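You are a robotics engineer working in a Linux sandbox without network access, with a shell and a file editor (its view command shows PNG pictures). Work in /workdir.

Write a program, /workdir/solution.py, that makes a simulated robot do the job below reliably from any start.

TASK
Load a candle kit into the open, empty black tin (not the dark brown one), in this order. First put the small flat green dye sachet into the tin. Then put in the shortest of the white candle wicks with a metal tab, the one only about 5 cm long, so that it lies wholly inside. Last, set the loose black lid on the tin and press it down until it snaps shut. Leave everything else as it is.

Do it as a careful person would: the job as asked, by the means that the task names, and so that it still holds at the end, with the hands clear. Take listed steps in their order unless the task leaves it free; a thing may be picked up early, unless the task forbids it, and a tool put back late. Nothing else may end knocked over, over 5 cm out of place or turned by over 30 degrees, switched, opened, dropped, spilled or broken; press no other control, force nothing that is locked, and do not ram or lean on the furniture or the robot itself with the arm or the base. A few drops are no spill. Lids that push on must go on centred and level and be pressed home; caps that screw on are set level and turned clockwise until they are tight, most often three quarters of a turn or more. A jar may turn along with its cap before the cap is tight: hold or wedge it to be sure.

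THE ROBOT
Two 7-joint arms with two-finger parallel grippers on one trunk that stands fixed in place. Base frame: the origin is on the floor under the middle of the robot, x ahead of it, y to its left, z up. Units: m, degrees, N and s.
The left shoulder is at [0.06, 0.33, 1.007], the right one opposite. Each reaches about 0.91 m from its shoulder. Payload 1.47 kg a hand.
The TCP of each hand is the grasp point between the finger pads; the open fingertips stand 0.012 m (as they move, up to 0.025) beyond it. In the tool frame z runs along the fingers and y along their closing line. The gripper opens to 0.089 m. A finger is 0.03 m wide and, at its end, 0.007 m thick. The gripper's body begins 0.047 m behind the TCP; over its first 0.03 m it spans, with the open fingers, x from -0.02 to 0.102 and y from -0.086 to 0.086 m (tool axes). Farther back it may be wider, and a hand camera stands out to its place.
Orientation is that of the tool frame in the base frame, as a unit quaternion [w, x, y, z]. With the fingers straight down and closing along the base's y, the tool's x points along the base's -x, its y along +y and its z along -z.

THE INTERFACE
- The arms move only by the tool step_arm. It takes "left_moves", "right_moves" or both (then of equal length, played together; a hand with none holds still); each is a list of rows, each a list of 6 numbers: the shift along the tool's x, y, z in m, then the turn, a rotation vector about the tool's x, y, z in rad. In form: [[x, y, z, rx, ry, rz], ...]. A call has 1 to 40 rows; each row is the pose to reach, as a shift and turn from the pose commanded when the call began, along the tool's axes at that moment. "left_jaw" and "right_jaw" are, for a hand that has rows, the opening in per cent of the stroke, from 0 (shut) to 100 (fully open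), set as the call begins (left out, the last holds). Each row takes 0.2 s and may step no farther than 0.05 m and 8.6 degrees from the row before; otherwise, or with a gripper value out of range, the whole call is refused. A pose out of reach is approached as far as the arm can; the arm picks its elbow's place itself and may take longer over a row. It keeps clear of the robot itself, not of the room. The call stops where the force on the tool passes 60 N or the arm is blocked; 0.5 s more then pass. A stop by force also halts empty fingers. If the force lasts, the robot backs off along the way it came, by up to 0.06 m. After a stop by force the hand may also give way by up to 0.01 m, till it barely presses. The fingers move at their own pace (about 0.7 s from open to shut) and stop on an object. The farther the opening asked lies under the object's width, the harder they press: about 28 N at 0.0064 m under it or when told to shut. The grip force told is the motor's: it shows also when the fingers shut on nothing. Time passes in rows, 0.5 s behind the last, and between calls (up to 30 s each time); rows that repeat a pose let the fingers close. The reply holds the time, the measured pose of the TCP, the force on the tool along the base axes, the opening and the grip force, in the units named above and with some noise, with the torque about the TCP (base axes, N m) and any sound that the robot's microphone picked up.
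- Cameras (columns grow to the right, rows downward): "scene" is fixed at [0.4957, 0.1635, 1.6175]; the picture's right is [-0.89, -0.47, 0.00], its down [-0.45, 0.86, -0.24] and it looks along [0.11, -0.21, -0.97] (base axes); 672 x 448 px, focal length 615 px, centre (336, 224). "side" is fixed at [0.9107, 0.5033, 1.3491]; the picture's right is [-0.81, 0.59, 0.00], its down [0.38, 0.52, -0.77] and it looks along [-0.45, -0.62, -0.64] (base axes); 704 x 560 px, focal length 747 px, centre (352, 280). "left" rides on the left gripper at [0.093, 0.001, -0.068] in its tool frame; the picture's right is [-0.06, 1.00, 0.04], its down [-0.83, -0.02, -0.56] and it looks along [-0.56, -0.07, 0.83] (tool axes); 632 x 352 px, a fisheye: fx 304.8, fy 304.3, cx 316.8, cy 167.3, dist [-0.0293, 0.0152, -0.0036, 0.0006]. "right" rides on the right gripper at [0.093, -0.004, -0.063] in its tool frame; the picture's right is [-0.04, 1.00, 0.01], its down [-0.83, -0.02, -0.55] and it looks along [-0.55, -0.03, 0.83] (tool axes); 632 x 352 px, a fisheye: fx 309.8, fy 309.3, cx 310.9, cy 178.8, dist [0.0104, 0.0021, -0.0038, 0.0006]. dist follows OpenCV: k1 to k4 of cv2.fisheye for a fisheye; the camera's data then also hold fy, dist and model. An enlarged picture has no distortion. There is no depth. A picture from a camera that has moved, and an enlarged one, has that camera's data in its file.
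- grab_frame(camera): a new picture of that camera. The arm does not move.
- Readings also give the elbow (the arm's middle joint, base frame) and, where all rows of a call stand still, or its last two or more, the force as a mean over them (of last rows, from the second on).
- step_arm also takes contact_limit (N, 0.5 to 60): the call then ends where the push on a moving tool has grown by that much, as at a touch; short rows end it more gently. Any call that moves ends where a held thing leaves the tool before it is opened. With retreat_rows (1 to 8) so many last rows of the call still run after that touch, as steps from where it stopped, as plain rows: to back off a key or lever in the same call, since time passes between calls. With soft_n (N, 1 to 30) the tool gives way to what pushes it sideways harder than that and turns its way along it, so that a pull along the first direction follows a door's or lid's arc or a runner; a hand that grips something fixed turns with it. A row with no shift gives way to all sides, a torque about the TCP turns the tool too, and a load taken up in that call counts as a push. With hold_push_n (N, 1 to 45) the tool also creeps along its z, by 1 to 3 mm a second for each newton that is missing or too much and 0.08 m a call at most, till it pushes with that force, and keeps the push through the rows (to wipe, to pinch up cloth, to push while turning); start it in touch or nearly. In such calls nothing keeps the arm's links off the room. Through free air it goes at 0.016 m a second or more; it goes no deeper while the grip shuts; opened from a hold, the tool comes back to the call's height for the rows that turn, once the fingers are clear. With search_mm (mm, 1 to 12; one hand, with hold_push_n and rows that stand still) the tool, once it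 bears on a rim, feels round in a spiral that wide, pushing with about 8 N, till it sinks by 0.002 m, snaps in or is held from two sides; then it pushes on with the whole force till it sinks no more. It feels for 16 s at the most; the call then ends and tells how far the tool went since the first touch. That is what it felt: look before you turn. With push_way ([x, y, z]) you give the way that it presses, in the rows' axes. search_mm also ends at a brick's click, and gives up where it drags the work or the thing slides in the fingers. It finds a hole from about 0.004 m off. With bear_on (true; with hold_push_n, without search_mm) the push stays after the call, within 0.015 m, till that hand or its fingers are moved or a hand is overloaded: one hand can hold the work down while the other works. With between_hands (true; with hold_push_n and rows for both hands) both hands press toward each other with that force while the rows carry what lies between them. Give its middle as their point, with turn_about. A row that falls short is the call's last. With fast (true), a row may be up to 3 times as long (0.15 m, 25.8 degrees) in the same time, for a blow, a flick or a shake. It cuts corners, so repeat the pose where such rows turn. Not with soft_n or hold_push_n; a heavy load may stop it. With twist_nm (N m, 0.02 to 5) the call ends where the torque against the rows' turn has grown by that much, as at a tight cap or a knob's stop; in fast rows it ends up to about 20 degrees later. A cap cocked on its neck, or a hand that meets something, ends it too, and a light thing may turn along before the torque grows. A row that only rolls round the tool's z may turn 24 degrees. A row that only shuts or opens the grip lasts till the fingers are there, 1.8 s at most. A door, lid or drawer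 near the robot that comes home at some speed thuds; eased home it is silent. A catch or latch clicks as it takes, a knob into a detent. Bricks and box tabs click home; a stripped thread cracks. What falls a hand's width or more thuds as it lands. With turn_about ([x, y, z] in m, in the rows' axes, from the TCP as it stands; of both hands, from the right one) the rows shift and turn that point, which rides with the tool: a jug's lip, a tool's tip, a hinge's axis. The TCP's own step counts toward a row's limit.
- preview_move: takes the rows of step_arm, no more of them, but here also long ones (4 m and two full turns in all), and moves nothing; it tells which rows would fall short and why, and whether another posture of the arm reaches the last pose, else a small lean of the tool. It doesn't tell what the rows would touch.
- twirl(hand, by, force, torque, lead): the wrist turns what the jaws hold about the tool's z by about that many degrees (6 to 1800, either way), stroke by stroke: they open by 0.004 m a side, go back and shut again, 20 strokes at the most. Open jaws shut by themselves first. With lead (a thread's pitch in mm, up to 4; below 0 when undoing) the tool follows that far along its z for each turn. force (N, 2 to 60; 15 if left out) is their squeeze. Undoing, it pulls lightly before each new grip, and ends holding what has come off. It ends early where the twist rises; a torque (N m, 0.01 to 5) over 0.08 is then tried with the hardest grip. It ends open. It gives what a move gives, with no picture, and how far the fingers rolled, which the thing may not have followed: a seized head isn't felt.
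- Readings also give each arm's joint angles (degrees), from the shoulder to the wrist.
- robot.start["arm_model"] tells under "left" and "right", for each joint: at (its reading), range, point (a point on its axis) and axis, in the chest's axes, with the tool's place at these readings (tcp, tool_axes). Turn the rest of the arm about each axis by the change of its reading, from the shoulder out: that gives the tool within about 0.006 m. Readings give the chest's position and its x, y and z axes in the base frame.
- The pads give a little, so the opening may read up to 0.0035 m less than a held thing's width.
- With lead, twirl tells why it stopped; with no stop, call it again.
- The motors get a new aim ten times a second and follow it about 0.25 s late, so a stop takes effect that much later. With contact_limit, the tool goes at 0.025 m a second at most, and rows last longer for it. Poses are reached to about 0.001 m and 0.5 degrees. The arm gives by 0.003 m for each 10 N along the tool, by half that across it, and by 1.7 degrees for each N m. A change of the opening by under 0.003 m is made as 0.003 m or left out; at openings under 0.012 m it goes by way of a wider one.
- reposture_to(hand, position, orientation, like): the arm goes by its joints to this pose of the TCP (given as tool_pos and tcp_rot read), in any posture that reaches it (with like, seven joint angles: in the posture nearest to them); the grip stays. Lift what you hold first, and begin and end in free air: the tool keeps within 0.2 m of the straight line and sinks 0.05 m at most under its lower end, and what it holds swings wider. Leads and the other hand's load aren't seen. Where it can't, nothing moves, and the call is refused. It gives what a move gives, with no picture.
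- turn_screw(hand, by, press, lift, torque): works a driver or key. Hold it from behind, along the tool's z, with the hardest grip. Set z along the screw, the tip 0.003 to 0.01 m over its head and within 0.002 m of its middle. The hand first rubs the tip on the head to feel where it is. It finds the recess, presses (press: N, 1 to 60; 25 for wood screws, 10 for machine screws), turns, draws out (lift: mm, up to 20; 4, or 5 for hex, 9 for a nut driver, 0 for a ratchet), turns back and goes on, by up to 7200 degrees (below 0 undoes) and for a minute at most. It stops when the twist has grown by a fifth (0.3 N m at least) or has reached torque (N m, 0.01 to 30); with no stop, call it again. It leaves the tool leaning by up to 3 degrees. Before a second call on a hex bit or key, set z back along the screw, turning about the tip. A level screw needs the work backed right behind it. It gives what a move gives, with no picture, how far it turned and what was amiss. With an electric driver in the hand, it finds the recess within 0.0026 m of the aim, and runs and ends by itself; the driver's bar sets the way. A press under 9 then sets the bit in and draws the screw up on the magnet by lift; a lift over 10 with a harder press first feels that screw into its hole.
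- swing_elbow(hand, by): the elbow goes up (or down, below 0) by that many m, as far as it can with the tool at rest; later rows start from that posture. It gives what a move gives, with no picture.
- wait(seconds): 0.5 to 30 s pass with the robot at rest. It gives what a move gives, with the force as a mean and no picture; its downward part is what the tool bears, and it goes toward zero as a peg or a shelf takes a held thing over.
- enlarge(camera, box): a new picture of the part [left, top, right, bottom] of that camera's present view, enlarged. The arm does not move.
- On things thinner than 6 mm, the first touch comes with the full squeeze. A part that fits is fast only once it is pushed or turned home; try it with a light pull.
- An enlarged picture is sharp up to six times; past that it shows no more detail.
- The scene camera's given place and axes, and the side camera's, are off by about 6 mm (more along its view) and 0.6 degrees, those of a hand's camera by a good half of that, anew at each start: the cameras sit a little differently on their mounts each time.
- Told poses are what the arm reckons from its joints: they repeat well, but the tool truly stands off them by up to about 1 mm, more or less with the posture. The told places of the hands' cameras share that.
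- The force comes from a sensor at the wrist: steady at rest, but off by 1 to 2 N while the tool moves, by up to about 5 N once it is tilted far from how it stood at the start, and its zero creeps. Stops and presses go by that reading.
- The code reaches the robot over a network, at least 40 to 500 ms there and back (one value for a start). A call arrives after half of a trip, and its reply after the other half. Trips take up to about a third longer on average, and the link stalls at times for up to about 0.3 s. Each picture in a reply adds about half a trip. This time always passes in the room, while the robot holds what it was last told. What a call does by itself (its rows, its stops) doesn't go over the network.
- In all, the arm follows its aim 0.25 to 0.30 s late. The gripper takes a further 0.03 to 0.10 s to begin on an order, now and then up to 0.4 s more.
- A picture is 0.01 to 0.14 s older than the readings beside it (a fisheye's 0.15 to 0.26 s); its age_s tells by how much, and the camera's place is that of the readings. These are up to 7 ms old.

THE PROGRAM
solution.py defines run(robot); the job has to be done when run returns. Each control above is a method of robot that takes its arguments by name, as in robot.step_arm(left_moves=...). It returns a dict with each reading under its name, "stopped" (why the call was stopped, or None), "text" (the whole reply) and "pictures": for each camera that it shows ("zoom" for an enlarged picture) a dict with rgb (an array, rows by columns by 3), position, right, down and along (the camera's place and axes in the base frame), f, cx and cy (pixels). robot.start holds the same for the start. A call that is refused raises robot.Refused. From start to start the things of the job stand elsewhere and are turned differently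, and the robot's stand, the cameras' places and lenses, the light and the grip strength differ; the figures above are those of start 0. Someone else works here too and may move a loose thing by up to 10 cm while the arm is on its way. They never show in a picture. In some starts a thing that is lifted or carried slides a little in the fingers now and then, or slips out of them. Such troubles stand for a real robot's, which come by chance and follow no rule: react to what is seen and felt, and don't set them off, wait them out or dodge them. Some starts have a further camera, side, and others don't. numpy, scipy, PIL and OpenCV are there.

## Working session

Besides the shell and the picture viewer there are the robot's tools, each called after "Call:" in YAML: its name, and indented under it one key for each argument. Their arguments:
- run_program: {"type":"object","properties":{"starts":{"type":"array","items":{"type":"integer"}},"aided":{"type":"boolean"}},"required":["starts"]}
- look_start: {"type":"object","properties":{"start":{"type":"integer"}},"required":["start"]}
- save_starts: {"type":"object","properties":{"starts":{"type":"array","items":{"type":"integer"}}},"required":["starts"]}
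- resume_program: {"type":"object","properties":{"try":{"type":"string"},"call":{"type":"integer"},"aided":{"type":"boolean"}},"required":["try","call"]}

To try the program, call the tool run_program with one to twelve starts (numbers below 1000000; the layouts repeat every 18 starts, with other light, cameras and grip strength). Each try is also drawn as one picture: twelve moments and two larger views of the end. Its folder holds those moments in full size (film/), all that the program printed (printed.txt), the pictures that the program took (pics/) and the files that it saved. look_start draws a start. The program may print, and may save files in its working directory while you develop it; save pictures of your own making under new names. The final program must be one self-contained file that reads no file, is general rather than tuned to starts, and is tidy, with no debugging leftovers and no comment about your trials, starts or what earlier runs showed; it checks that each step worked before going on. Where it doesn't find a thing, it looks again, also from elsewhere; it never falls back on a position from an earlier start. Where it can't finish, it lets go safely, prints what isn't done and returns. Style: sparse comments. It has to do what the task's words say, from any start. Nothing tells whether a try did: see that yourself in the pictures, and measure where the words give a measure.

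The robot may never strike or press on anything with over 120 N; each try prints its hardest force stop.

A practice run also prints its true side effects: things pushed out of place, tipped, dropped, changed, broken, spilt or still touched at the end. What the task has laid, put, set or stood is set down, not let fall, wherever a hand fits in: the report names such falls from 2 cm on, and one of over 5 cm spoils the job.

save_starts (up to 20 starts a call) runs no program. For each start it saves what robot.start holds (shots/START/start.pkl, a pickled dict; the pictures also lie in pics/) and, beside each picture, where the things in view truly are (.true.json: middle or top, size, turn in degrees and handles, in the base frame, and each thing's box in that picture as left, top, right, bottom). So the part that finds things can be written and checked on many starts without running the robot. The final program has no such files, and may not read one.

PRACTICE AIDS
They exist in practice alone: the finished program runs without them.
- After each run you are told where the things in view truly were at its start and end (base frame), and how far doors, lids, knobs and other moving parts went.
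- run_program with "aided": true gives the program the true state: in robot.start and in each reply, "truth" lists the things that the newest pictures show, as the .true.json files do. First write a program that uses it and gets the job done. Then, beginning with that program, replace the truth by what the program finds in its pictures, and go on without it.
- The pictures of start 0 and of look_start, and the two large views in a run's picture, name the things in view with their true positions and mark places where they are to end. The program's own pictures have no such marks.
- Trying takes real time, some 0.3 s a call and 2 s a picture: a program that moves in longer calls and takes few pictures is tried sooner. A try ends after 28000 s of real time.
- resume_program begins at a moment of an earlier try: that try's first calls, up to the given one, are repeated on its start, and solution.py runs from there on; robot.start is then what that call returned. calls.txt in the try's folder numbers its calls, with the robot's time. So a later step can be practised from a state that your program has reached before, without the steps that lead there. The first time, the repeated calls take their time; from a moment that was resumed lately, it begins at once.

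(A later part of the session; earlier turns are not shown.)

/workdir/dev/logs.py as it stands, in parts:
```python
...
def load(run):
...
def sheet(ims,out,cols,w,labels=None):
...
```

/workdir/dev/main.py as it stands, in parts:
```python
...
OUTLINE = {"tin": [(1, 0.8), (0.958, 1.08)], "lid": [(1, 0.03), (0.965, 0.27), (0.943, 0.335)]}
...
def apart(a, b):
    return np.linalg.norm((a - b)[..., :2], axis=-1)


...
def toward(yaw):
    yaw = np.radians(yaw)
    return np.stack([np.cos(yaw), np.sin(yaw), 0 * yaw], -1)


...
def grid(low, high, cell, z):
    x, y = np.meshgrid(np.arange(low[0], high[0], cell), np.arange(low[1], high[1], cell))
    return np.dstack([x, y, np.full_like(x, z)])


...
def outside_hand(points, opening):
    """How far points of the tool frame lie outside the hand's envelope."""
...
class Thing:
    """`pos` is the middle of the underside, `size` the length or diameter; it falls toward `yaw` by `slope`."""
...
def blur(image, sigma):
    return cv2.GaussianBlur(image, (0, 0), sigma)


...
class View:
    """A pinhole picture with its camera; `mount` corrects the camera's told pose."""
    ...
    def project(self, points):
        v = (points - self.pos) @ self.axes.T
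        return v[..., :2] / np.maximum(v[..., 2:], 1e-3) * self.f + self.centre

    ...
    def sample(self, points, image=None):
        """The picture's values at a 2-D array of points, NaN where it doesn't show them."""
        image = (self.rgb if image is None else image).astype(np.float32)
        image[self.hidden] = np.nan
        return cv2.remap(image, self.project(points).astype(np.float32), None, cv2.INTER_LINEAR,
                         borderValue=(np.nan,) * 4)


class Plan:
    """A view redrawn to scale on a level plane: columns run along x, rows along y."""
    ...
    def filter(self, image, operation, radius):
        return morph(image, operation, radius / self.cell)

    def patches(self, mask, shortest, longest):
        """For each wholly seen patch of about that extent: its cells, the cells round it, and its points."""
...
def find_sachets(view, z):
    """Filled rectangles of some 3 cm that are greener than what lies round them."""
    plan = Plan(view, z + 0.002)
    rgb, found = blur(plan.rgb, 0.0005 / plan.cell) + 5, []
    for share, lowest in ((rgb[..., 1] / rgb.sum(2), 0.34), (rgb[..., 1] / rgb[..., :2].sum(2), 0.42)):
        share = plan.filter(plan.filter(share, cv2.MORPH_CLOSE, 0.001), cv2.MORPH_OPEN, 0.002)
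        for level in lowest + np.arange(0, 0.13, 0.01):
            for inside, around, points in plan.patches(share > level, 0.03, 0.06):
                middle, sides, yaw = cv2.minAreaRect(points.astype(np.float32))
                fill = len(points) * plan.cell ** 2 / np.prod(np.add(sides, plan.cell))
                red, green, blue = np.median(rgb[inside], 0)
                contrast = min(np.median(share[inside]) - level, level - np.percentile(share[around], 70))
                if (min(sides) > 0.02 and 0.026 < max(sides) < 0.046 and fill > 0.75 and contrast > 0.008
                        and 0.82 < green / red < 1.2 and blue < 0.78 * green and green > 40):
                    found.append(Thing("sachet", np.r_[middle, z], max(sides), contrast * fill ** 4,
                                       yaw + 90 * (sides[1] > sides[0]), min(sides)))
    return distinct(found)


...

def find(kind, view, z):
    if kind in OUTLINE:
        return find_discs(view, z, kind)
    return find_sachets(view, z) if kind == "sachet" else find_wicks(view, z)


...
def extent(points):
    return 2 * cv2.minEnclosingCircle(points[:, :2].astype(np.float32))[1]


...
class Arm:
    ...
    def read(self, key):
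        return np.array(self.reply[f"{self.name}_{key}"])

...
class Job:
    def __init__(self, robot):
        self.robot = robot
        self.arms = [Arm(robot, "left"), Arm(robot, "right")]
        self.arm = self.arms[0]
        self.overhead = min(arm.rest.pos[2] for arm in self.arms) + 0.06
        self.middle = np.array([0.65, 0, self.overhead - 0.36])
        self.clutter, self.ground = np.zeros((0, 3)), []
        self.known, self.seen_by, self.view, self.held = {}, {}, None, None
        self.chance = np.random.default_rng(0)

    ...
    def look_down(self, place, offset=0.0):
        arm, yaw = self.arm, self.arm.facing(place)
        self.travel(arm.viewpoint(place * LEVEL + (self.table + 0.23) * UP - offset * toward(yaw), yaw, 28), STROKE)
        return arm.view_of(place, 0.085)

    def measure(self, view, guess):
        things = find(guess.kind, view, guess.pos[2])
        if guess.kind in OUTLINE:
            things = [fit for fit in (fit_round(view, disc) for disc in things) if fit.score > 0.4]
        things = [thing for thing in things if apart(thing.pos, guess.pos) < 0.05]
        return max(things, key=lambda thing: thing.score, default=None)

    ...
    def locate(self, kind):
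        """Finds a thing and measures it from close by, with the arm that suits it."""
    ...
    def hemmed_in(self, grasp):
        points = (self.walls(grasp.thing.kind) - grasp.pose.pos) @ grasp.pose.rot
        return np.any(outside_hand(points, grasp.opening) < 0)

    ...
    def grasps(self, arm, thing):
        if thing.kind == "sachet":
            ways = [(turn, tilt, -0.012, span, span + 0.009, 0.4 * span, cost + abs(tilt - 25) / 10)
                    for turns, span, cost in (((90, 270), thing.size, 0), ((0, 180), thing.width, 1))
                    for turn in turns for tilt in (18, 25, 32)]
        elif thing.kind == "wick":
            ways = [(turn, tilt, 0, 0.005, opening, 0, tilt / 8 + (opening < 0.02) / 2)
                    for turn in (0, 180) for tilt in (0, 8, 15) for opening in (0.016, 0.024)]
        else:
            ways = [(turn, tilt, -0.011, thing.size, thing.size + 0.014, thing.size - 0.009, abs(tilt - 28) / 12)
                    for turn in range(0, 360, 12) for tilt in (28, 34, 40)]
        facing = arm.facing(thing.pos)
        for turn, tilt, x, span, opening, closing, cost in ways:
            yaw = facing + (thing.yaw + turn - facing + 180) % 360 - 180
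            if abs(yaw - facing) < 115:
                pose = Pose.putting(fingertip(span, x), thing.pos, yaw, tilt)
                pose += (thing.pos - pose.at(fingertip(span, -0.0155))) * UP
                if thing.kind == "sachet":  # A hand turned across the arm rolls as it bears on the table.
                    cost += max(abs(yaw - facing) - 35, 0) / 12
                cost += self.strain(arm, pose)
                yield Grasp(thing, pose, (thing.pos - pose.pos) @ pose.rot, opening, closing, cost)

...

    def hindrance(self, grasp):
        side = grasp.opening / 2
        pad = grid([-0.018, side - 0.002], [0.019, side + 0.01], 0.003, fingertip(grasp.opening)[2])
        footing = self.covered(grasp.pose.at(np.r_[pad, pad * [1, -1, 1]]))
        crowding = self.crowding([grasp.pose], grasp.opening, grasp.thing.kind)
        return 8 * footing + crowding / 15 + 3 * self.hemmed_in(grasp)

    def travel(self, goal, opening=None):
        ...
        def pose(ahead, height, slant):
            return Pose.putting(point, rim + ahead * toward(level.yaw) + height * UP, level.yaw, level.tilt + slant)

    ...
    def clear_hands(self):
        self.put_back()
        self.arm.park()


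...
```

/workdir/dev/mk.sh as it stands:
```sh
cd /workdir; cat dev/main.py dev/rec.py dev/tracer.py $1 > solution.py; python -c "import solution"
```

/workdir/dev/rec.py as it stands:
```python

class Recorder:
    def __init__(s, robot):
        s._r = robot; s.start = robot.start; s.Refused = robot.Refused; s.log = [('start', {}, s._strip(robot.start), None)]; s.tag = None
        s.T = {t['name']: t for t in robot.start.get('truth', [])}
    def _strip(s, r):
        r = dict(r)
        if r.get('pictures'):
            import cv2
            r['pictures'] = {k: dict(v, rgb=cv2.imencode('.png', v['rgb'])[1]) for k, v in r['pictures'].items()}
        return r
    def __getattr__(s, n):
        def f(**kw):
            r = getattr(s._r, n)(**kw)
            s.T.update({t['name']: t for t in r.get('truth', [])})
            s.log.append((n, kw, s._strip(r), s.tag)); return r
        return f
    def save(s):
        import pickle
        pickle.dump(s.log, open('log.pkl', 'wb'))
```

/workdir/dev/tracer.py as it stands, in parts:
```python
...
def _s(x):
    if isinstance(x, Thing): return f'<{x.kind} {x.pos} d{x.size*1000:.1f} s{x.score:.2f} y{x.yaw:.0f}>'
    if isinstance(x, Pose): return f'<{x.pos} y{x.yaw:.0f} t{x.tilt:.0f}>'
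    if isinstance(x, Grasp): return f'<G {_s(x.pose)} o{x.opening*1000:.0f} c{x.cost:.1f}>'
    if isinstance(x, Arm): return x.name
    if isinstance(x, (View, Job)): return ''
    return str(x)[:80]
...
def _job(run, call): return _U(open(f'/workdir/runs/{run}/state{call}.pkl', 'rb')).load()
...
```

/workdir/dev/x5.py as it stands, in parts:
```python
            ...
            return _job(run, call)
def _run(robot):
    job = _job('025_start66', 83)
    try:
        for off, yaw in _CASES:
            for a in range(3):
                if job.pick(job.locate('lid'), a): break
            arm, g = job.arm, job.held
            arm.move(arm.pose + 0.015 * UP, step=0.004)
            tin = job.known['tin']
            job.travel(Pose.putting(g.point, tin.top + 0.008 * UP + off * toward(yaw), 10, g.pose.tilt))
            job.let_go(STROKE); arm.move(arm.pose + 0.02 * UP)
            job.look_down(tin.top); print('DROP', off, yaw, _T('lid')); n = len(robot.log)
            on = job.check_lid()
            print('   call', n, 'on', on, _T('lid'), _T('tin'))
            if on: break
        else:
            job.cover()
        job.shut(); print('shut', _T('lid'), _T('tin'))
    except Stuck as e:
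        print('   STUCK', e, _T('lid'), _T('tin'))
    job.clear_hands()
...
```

View /workdir/pics/m1.png

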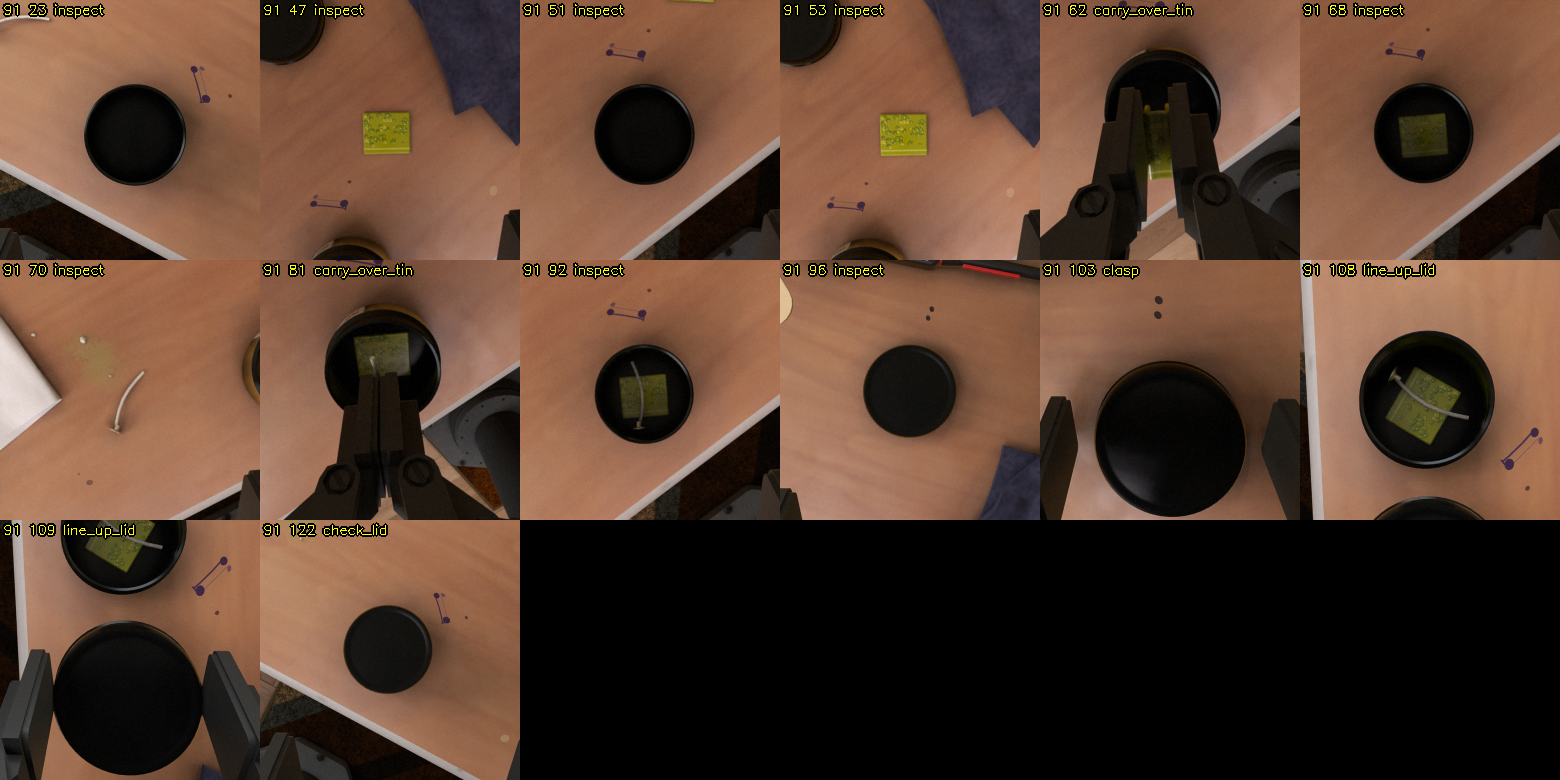

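```bash
cd /workdir && awk '($1>=72 && $1<=82)' runs/038_start91/trace.txt | cut -c1-170; python - <<'E'
import sys; sys.path.insert(0,'dev')
from logs import *
L=load('038_start91')
ims=[L[i]['pic']['rgb'] for i in (70,81,92)]
print([m.shape for m in ims])
def crop(m,a,b,c,d):
    h,w=m.shape[:2]; return m[int(a*h):int(b*h),int(c*w):int(d*w)]
g=lambda m:(255*(m/255.)**0.6)
sheet([crop(ims[0],.2,.75,.05,.6),g(crop(ims[1],.15,.75,.18,.78)),g(crop(ims[2],.28,.74,.25,.71))],'m1.png',3,520)
E
ls runs/038_start91/film
```

```text
 72   =confirm  -> True
 72  =inspect  -> <wick [0.6471 0.1103 0.7059] d44.6 s10.65 y129>
 72 =locate  -> <wick [0.6471 0.1103 0.7059] d44.6 s10.65 y129>
 72 pick  <wick [0.6471 0.1103 0.7059] d44.6 s10.65 y129> 0
 72  reach_for  <G <[0.6471 0.1103 0.7303] y-51 t0> o24 c0.0>
 73   . l <[0.6471 0.1103 0.8303] y-51 t0> e[0.3 0.1 0.1] F[0.2 0.1 0. ] w23.5/0.0  
 74   . l <[0.6471 0.1103 0.7393] y-51 t0> e[ 0.2  0.3 -0. ] F[-0.5  0.  -0.2] w23.5/0.1  
 75   . l <[0.6471 0.1103 0.7163] y-51 t0> e[ 0.6  0.3 15.6] F[0.  0.1 0.7] w24.0/0.2  STOP ): the force on the tool changed by as muc
 75   set_table  0.707044345360397
 75  =reach_for  -> True
 75  pinch  <G <[0.6471 0.1103 0.7314] y-51 t0> o24 c0.0> 0
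 76   . l <[0.6471 0.1103 0.7324] y-51 t0> e[-0.6  0.  -0.2] F[-0.2  0.   0.8] w23.5/0.1  
 77   . l <[0.6471 0.1103 0.7324] y-51 t0> e[-0.6  0.  -0.2] F[-0.2 -0.2  0.2] w2.0/24.4  
 77  =pinch  -> True
 78  . l <[0.6471 0.1103 0.7394] y-51 t0> e[-0.5 -0.2 -0.3] F[-0.2  0.1 -0.2] w2.0/23.8  
 78 =pick  -> True
 78 place_wick 
 78  carry_over_tin  <[0.6135 0.0025 0.7854] y-31 t14>
 79   . l <[0.6471 0.1103 0.7854] y-51 t0> e[-0.6 -0.3  0.1] F[ 0.1  0.  -0.4] w2.0/24.0  
 80   . l <[0.6135 0.0025 0.7854] y-31 t14> e[-0.1 -0.  -0.1] F[-0.1  0.1  0. ] w2.0/24.3  
 81   =fit  <tin [ 0.6186 -0.0005  0.707 ] d62.5 s0.99 y0> 0.005 0.001 0.0003 -> <tin [ 0.6201 -0.0012  0.707 ] d62.3 s0.76 y0>
 81  =carry_over_tin  -> True
 82  . l <[ 0.6178 -0.      0.7824] y-31 t14> e[-0.3 -0.3 -0.6] F[-0.4 -0.2  0. ] w2.0/24.0  
[(632, 632, 3), (632, 632, 3), (632, 632, 3)]
00_0s.png
01_14s.png
02_29s.png
03_54s.png
04_82s.png
05_101s.png
06_114s.png
07_137s.png
08_162s.png
09_194s.png
10_218s.png
11_245s.png
```

View /workdir/pics/m1.png

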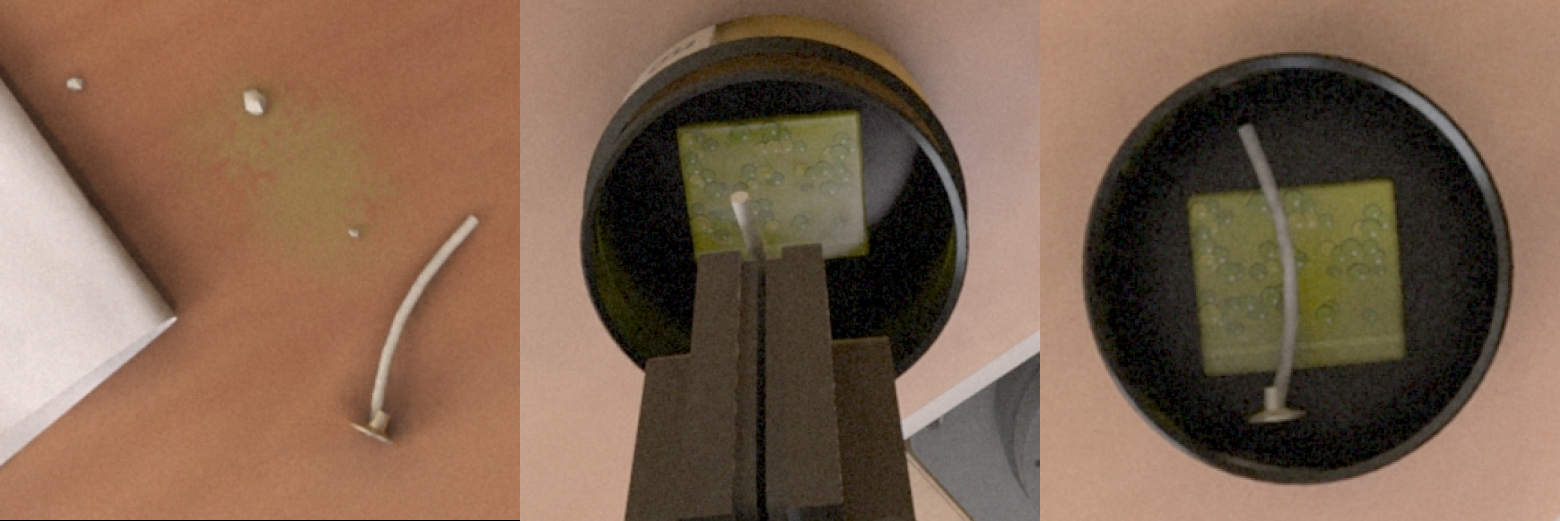

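```bash
cd /workdir && python - <<'E'
import sys; sys.path.insert(0,'dev')
from logs import *; from main import *
L=load('038_start91')
ims=[];lab=[]
for i,e in enumerate(L):
    if i and e['pic'] and e['kw'].get('camera') in('scene','side'):
        v=View(e['pic']); pts=grid([0.56,0.02],[0.78,0.24],0.0005,0.706)
        ims.append(np.nan_to_num(v.sample(pts))); lab.append(f"{i} {e['kw']['camera']}")
print(lab)
sheet(ims,'m1.png',len(ims),700,lab)
E
for r in runs/0*_start{1,19,37,55,73}; do [ -f $r/trace.txt ] && (echo $r; grep -E 'reach_for  <|set_table' $r/trace.txt | cut -c1-100); done
```

```text
['3 scene']
runs/016_start55
 21  set_table  0.7059773048002307
 30    set_table  0.7053010538768852
 71    set_table  0.7062454325299335
runs/027_start73
 21  set_table  0.7075000000000002
 27  reach_for  <G <[ 0.6852 -0.0843  0.7362] y-37 t25> o41 c0.2>
 30   set_table  0.7049254663720719
 69  reach_for  <G <[0.6453 0.1113 0.7293] y-51 t0> o24 c0.0>
 72   set_table  0.7045134821588506
 95  reach_for  <G <[ 0.7925 -0.0747  0.729 ] y0 t28> o80 c0.0>
 98   set_table  0.7055160801879249
```

View /workdir/pics/m1.png

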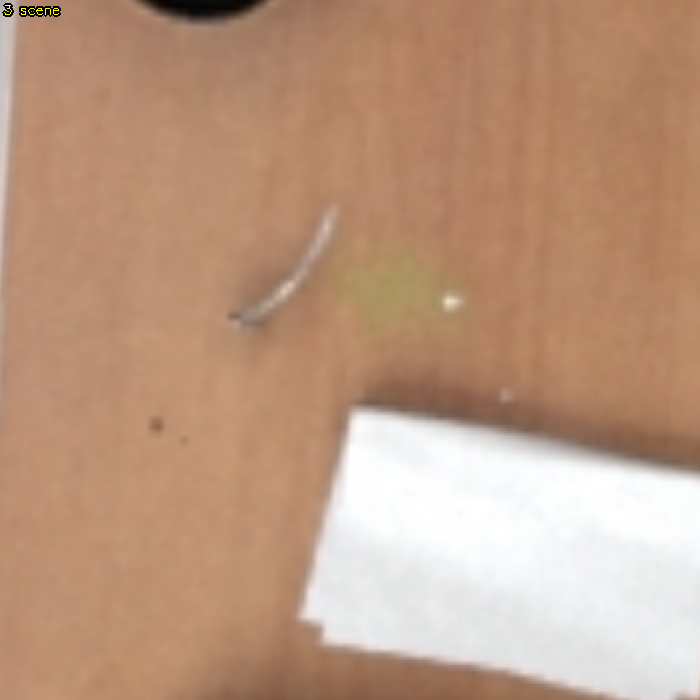

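```bash
cd /workdir && python - <<'E'
import sys; sys.path.insert(0,'dev')
from logs import *; from main import *
L=load('038_start91')
ims=[];lab=[]
pic=L[3]['pic']
for f in ('00_0s','11_245s'):
    m=cv2.imread(f'runs/038_start91/film/{f}.png')[...,::-1]; print(m.shape,pic['rgb'].shape)
    v=View(dict(pic,rgb=cv2.resize(m,pic['rgb'].shape[1::-1]))); pts=grid([0.52,-0.16],[0.86,0.24],0.0005,0.706)
    ims.append(np.nan_to_num(v.sample(pts))); lab.append(f)
sheet(ims,'m1.png',len(ims),600,lab)
E
python - <<'E'
import glob,json,collections
for s in (1,19):
  T={}
  for f in glob.glob(f'/workdir/shots/{s}/**/*.true.json',recursive=True):
    j=json.load(open(f)); j=j if isinstance(j,list) else j.get('things',j)
    for t in j:
        if 'crumb' in t['name']: print(s,t)
E
```

```text
(400, 640, 3) (448, 672, 3)
(400, 640, 3) (448, 672, 3)
```

View /workdir/pics/m1.png

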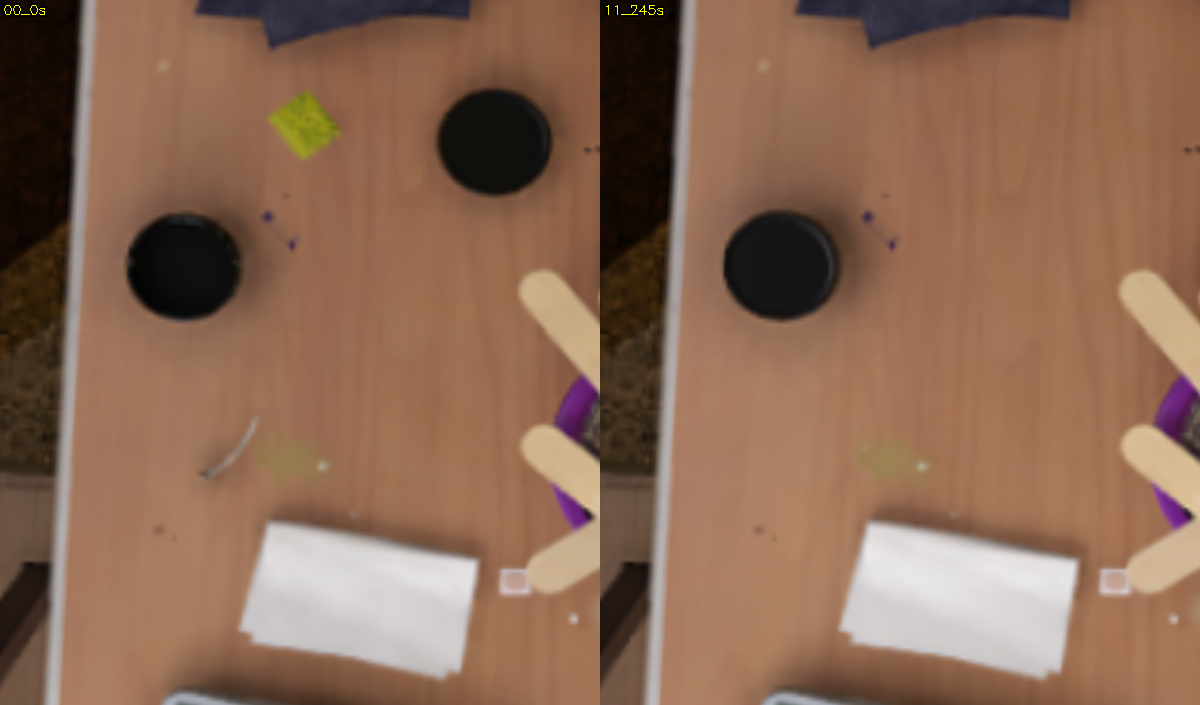

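```bash
cd /workdir && python - <<'E'
s=open('dev/main.py').read()
def rep(a,b):
    global s
    assert s.count(a)==1,(s.count(a),a)
    s=s.replace(a,b)
rep('''def find(kind, view, z):''','''def find_crumbs(view, thing):
    """The tops of the small pale specks that lie on the table round a thing."""
    plan = Plan(view, thing.pos[2] + 0.002)
    specks = plan.filter(np.log(blur(plan.rgb[..., 2], 1) + 30), cv2.MORPH_TOPHAT, 0.004) > 0.2
    crumbs = np.reshape([[*points.mean(0), thing.pos[2] + extent(points)]
                         for _, _, points in plan.patches(specks, 0.001, 0.008)], (-1, 3))
    if thing.kind in OUTLINE:
        return crumbs[apart(crumbs, thing.pos) > 1.07 * thing.radius]
    offsets = np.abs((crumbs - thing.pos) @ toward(thing.yaw + np.array([0, 90])).T)
    return crumbs[(2 * offsets > [thing.size + 0.003, thing.width + 0.003]).any(1)]


def find(kind, view, z):''')
rep("and 0.82 < green / red < 1.2 and blue","and 0.72 < green / red < 1.3 and blue")
open('dev/main.py','w').write(s)
E
cat > /tmp/t6.py <<'E'
import sys,pickle,inspect; sys.path.insert(0,'/workdir/dev')
import main; from main import *; from logs import sheet
R=pickle.load(open('/tmp/close.pkl','rb')); done=set(); ims=[];lab=[]
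for run,j,kind,pos,pic in R[::-1]:
    key=(int(run[9:]),kind)
    if kind not in('wick','sachet','lid') or key in done: continue
    v=View(pic); t=Job.measure(None,v,Thing(kind,pos,0,0))
    if not t: continue
    done.add(key); c=find_crumbs(v,t); d=apart(c,t.pos)
    if len(c) and d.min()<(0.055 if kind=='lid' else 0.04):
        m=pic['rgb'].copy()
        for p in v.project(c): cv2.circle(m,tuple(int(x) for x in p),14,(0,255,255),1)
        x,y=v.project(t.pos).astype(int).clip(220,412); ims.append(m[y-220:y+220,x-220:x+220]); lab.append(f'{key} L{key[0]%18} {d.min()*1000:.0f}')
print(len(done),len(ims)); sheet(ims,'m1.png',6,260,lab)
E
python /tmp/t6.py
```

```text
146 76
```

View /workdir/pics/m1.png

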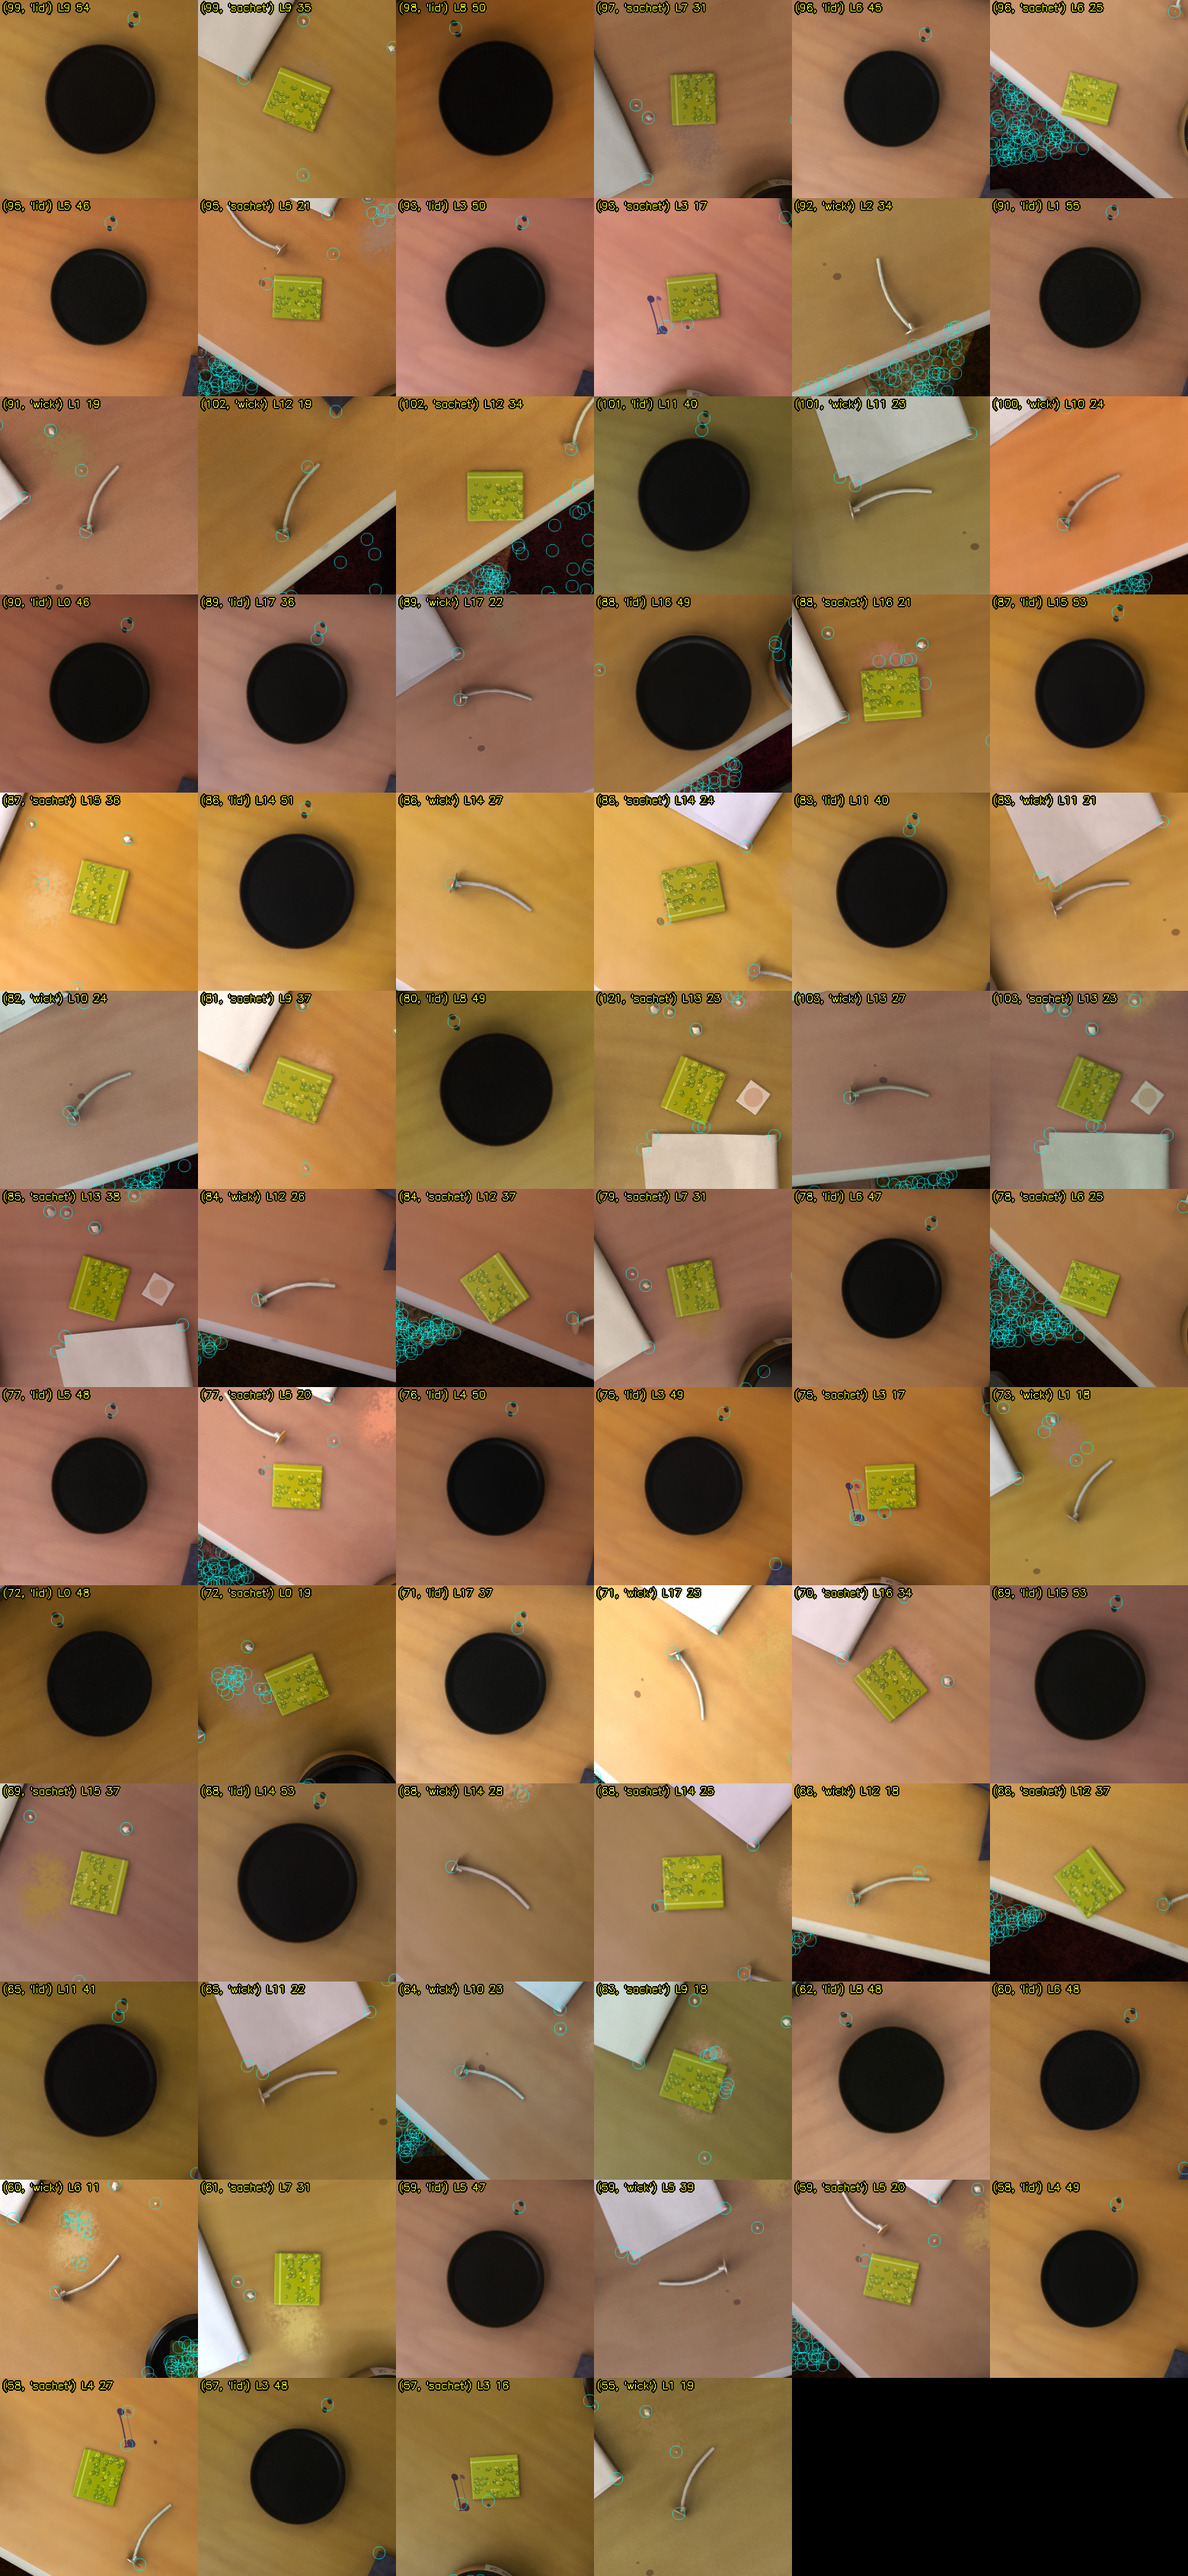

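```bash
cd /workdir && cat > /tmp/t7.py <<'E'
import sys,pickle,inspect; sys.path.insert(0,'/workdir/dev')
import main; from main import *; from logs import sheet
R=pickle.load(open('/tmp/close.pkl','rb')); done=set(); out=[]
for run,j,kind,pos,pic in R[::-1]:
    key=(int(run[9:]),kind)
    if kind not in('wick','sachet') or key in done: continue
    v=View(pic); t=Job.measure(None,v,Thing(kind,pos,0,0))
    if not t: continue
    done.add(key)
    plan = Plan(v, t.pos[2] + 0.002); pale=np.log(blur(plan.rgb[..., 2], 1) + 30)
    specks = plan.filter(pale, cv2.MORPH_TOPHAT, 0.004) > 0.15
    for i,a,p in plan.patches(specks,0.001,0.009):
        c=np.r_[p.mean(0),t.pos[2]+0.002]
        if apart(c,t.pos)>0.06: continue
        s=pale[i].max()-max(np.percentile(pale[a],80),np.median(pale[plan.seen]))
        x,y=v.project(c).astype(int).clip(24,600)
        out.append((s,extent(p),pic['rgb'][y-24:y+24,x-24:x+24]))
out=sorted([o for o in out if o[0]>0.1],key=lambda o:-o[0]); print(len(out))
sheet([o[2] for o in out],'m1.png',20,72,[f'{o[0]*100:.0f} {o[1]*1000:.1f}' for o in out])
E
python /tmp/t7.py
```

```text
680
```

View /workdir/pics/m1.png

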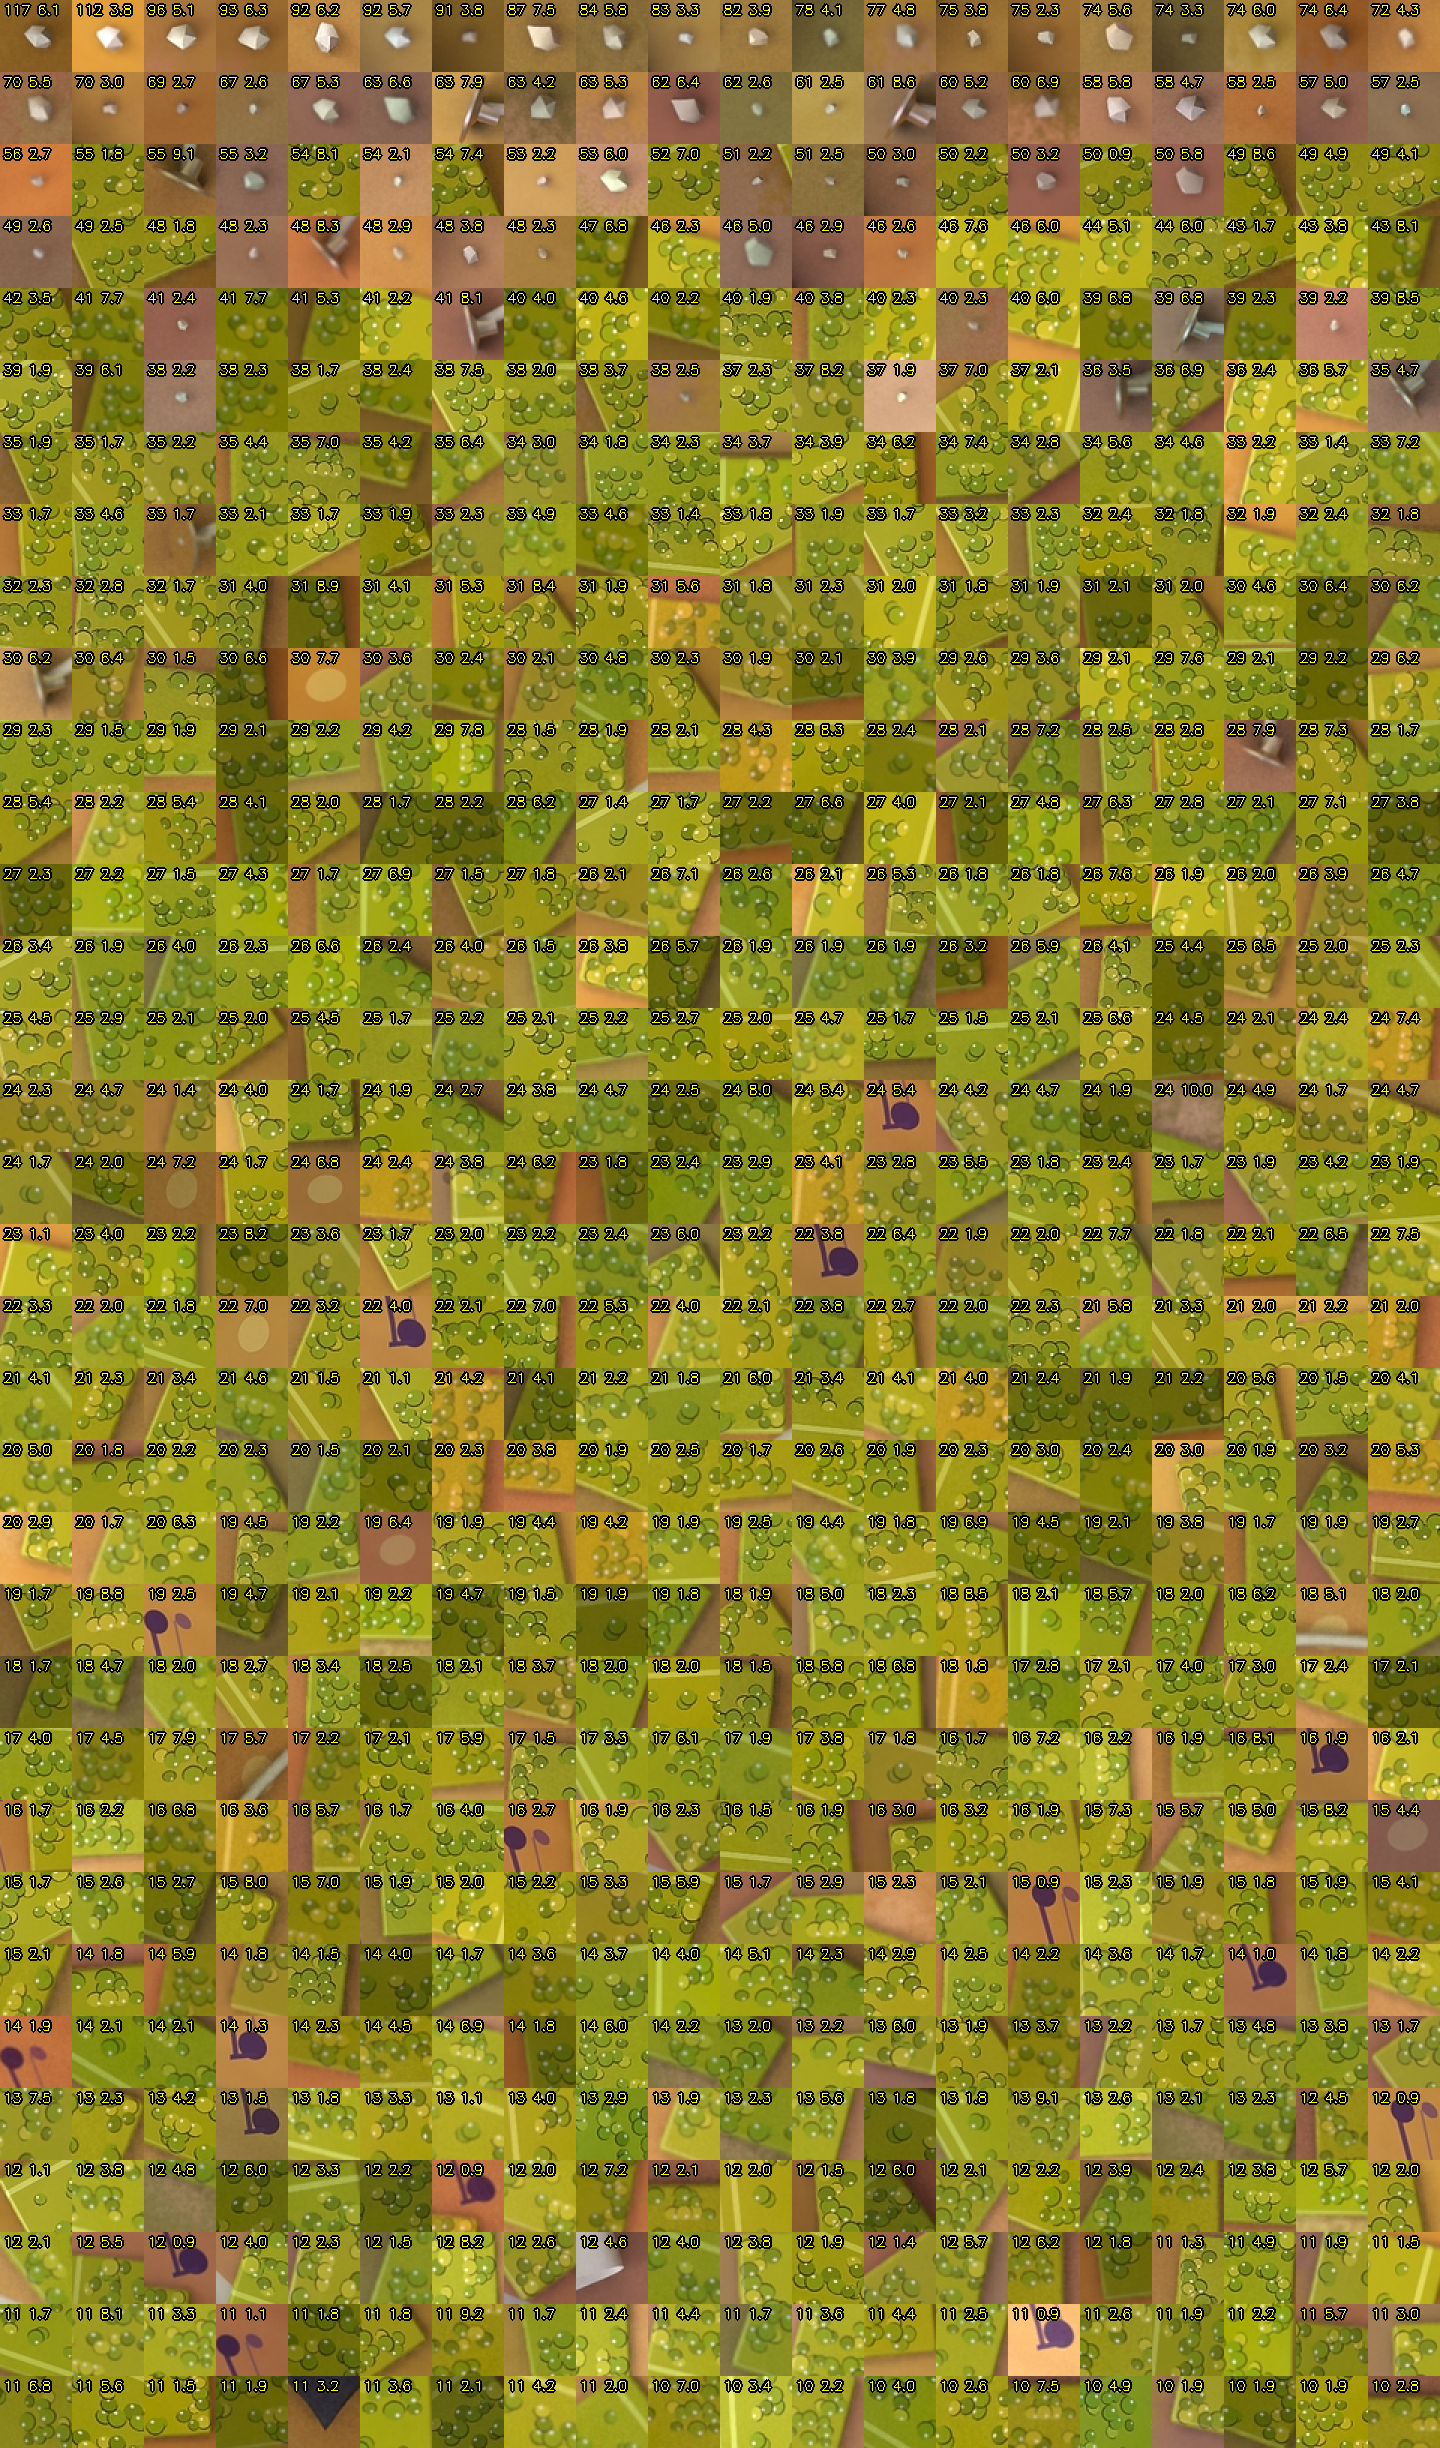

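```bash
cd /workdir && for r in runs/0{17,25,27,31,38}_*; do awk -v r=${r#runs/} '/ pick  <wick/{w=1} w&&/reach_for  </{g=$0; sub(/.*\] /,"",g)} w&&/ carry_over_tin  </{t=$NF} /tuck_in/{k="tuck"} w&&/=is_inside/{print r,g,t,k,$NF; w=0;k=""}' $r/trace.txt; done | awk '{print $3,$4,$6,$7,$8}' | sort | uniq -c
```

```text
      5 True    
      3 t0> o16 t14> True 
      1 t0> o24 t14> False 
     37 t0> o24 t14> True 
```

```bash
cd /workdir && python - <<'E'
s=open('dev/main.py').read()
def rep(a,b):
    global s
    assert s.count(a)==1,(s.count(a),a)
    s=s.replace(a,b)
a=s.index("def find_crumbs"); b=s.index("def find(kind")
s=s[:a]+'''def find_crumbs(view, thing):
    """The middles of the small pale grains that lie on the table round a thing."""
    plan, crumbs = Plan(view, thing.pos[2] + 0.002), []
    pale = np.log(blur(plan.rgb[..., 2], 1) + 30)
    table = np.median(pale[plan.seen])
    for inside, around, points in plan.patches(plan.filter(pale, cv2.MORPH_TOPHAT, 0.004) > 0.15, 0.001, 0.009):
        crumb = np.r_[points.mean(0), thing.pos[2] + extent(points) / 2]
        along, across = np.abs(toward(thing.yaw + np.array([0, 90])) @ (crumb - thing.pos))
        beside = along > thing.radius or across > thing.width / 2
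        if beside and pale[inside].max() > max(np.percentile(pale[around], 80), table) + 0.26:
            crumbs.append(crumb)
    return np.reshape(crumbs, (-1, 3))


'''+s[b:]
rep('''    def hindrance(self, grasp):
''','''    def hindrance(self, grasp, crumbs):
''')
rep('''        return 8 * footing + crowding / 15 + 3 * self.hemmed_in(grasp)
''','''        gaps = outside_hand((crumbs - grasp.pose.pos) @ grasp.pose.rot, grasp.opening) - (crumbs[:, 2] - self.table)
        return 8 * footing + crowding / 15 + 3 * self.hemmed_in(grasp) + 5 * np.clip(1 - gaps / 0.003, 0, 1.5).sum()
''')
rep('''        arm = self.arm
        grasp = min(self.grasps(arm, thing),
                    key=lambda grasp: grasp.cost + self.hindrance(grasp) + self.chance.uniform(0, 0.6 * attempt))
''','''        arm, crumbs = self.arm, find_crumbs(self.view, thing)
        grasp = min(self.grasps(arm, thing),
                    key=lambda way: way.cost + self.hindrance(way, crumbs) + self.chance.uniform(0, 0.6 * attempt))
''')
rep('''            ways = [(turn, tilt, 0, 0.005, opening, 0, tilt / 8 + (opening < 0.02) / 2)
                    for turn in (0, 180) for tilt in (0, 8, 15) for opening in (0.016, 0.024)]
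''','''            ways = [(turn, tilt, 0, 0.005, opening, 0, cost + tilt / 8) for turn in (0, 180) for tilt in (0, 8, 15)
                    for opening, cost in ((0.024, 0), (0.016, 0.5), (0.0125, 1.2))]
''')
open('dev/main.py','w').write(s)
t=open('dev/x5.py').read()
a=t.index("def _run")
t=t[:a]+'''def _run(robot):
    job = _job('038_start91', 68)
    w = job.locate('wick'); c = find_crumbs(job.view, w); print(c)
    for g in job.grasps(job.arm, w): print(_s(g), round(job.hindrance(g, c), 2))
    job.load('wick')
    print(find_crumbs(job.look_down(w.pos), w))
    job.clear_hands()
'''
open('dev/x6.py','w').write(t)
E
sh dev/mk.sh dev/x6.py
```

```text
(no output)
```

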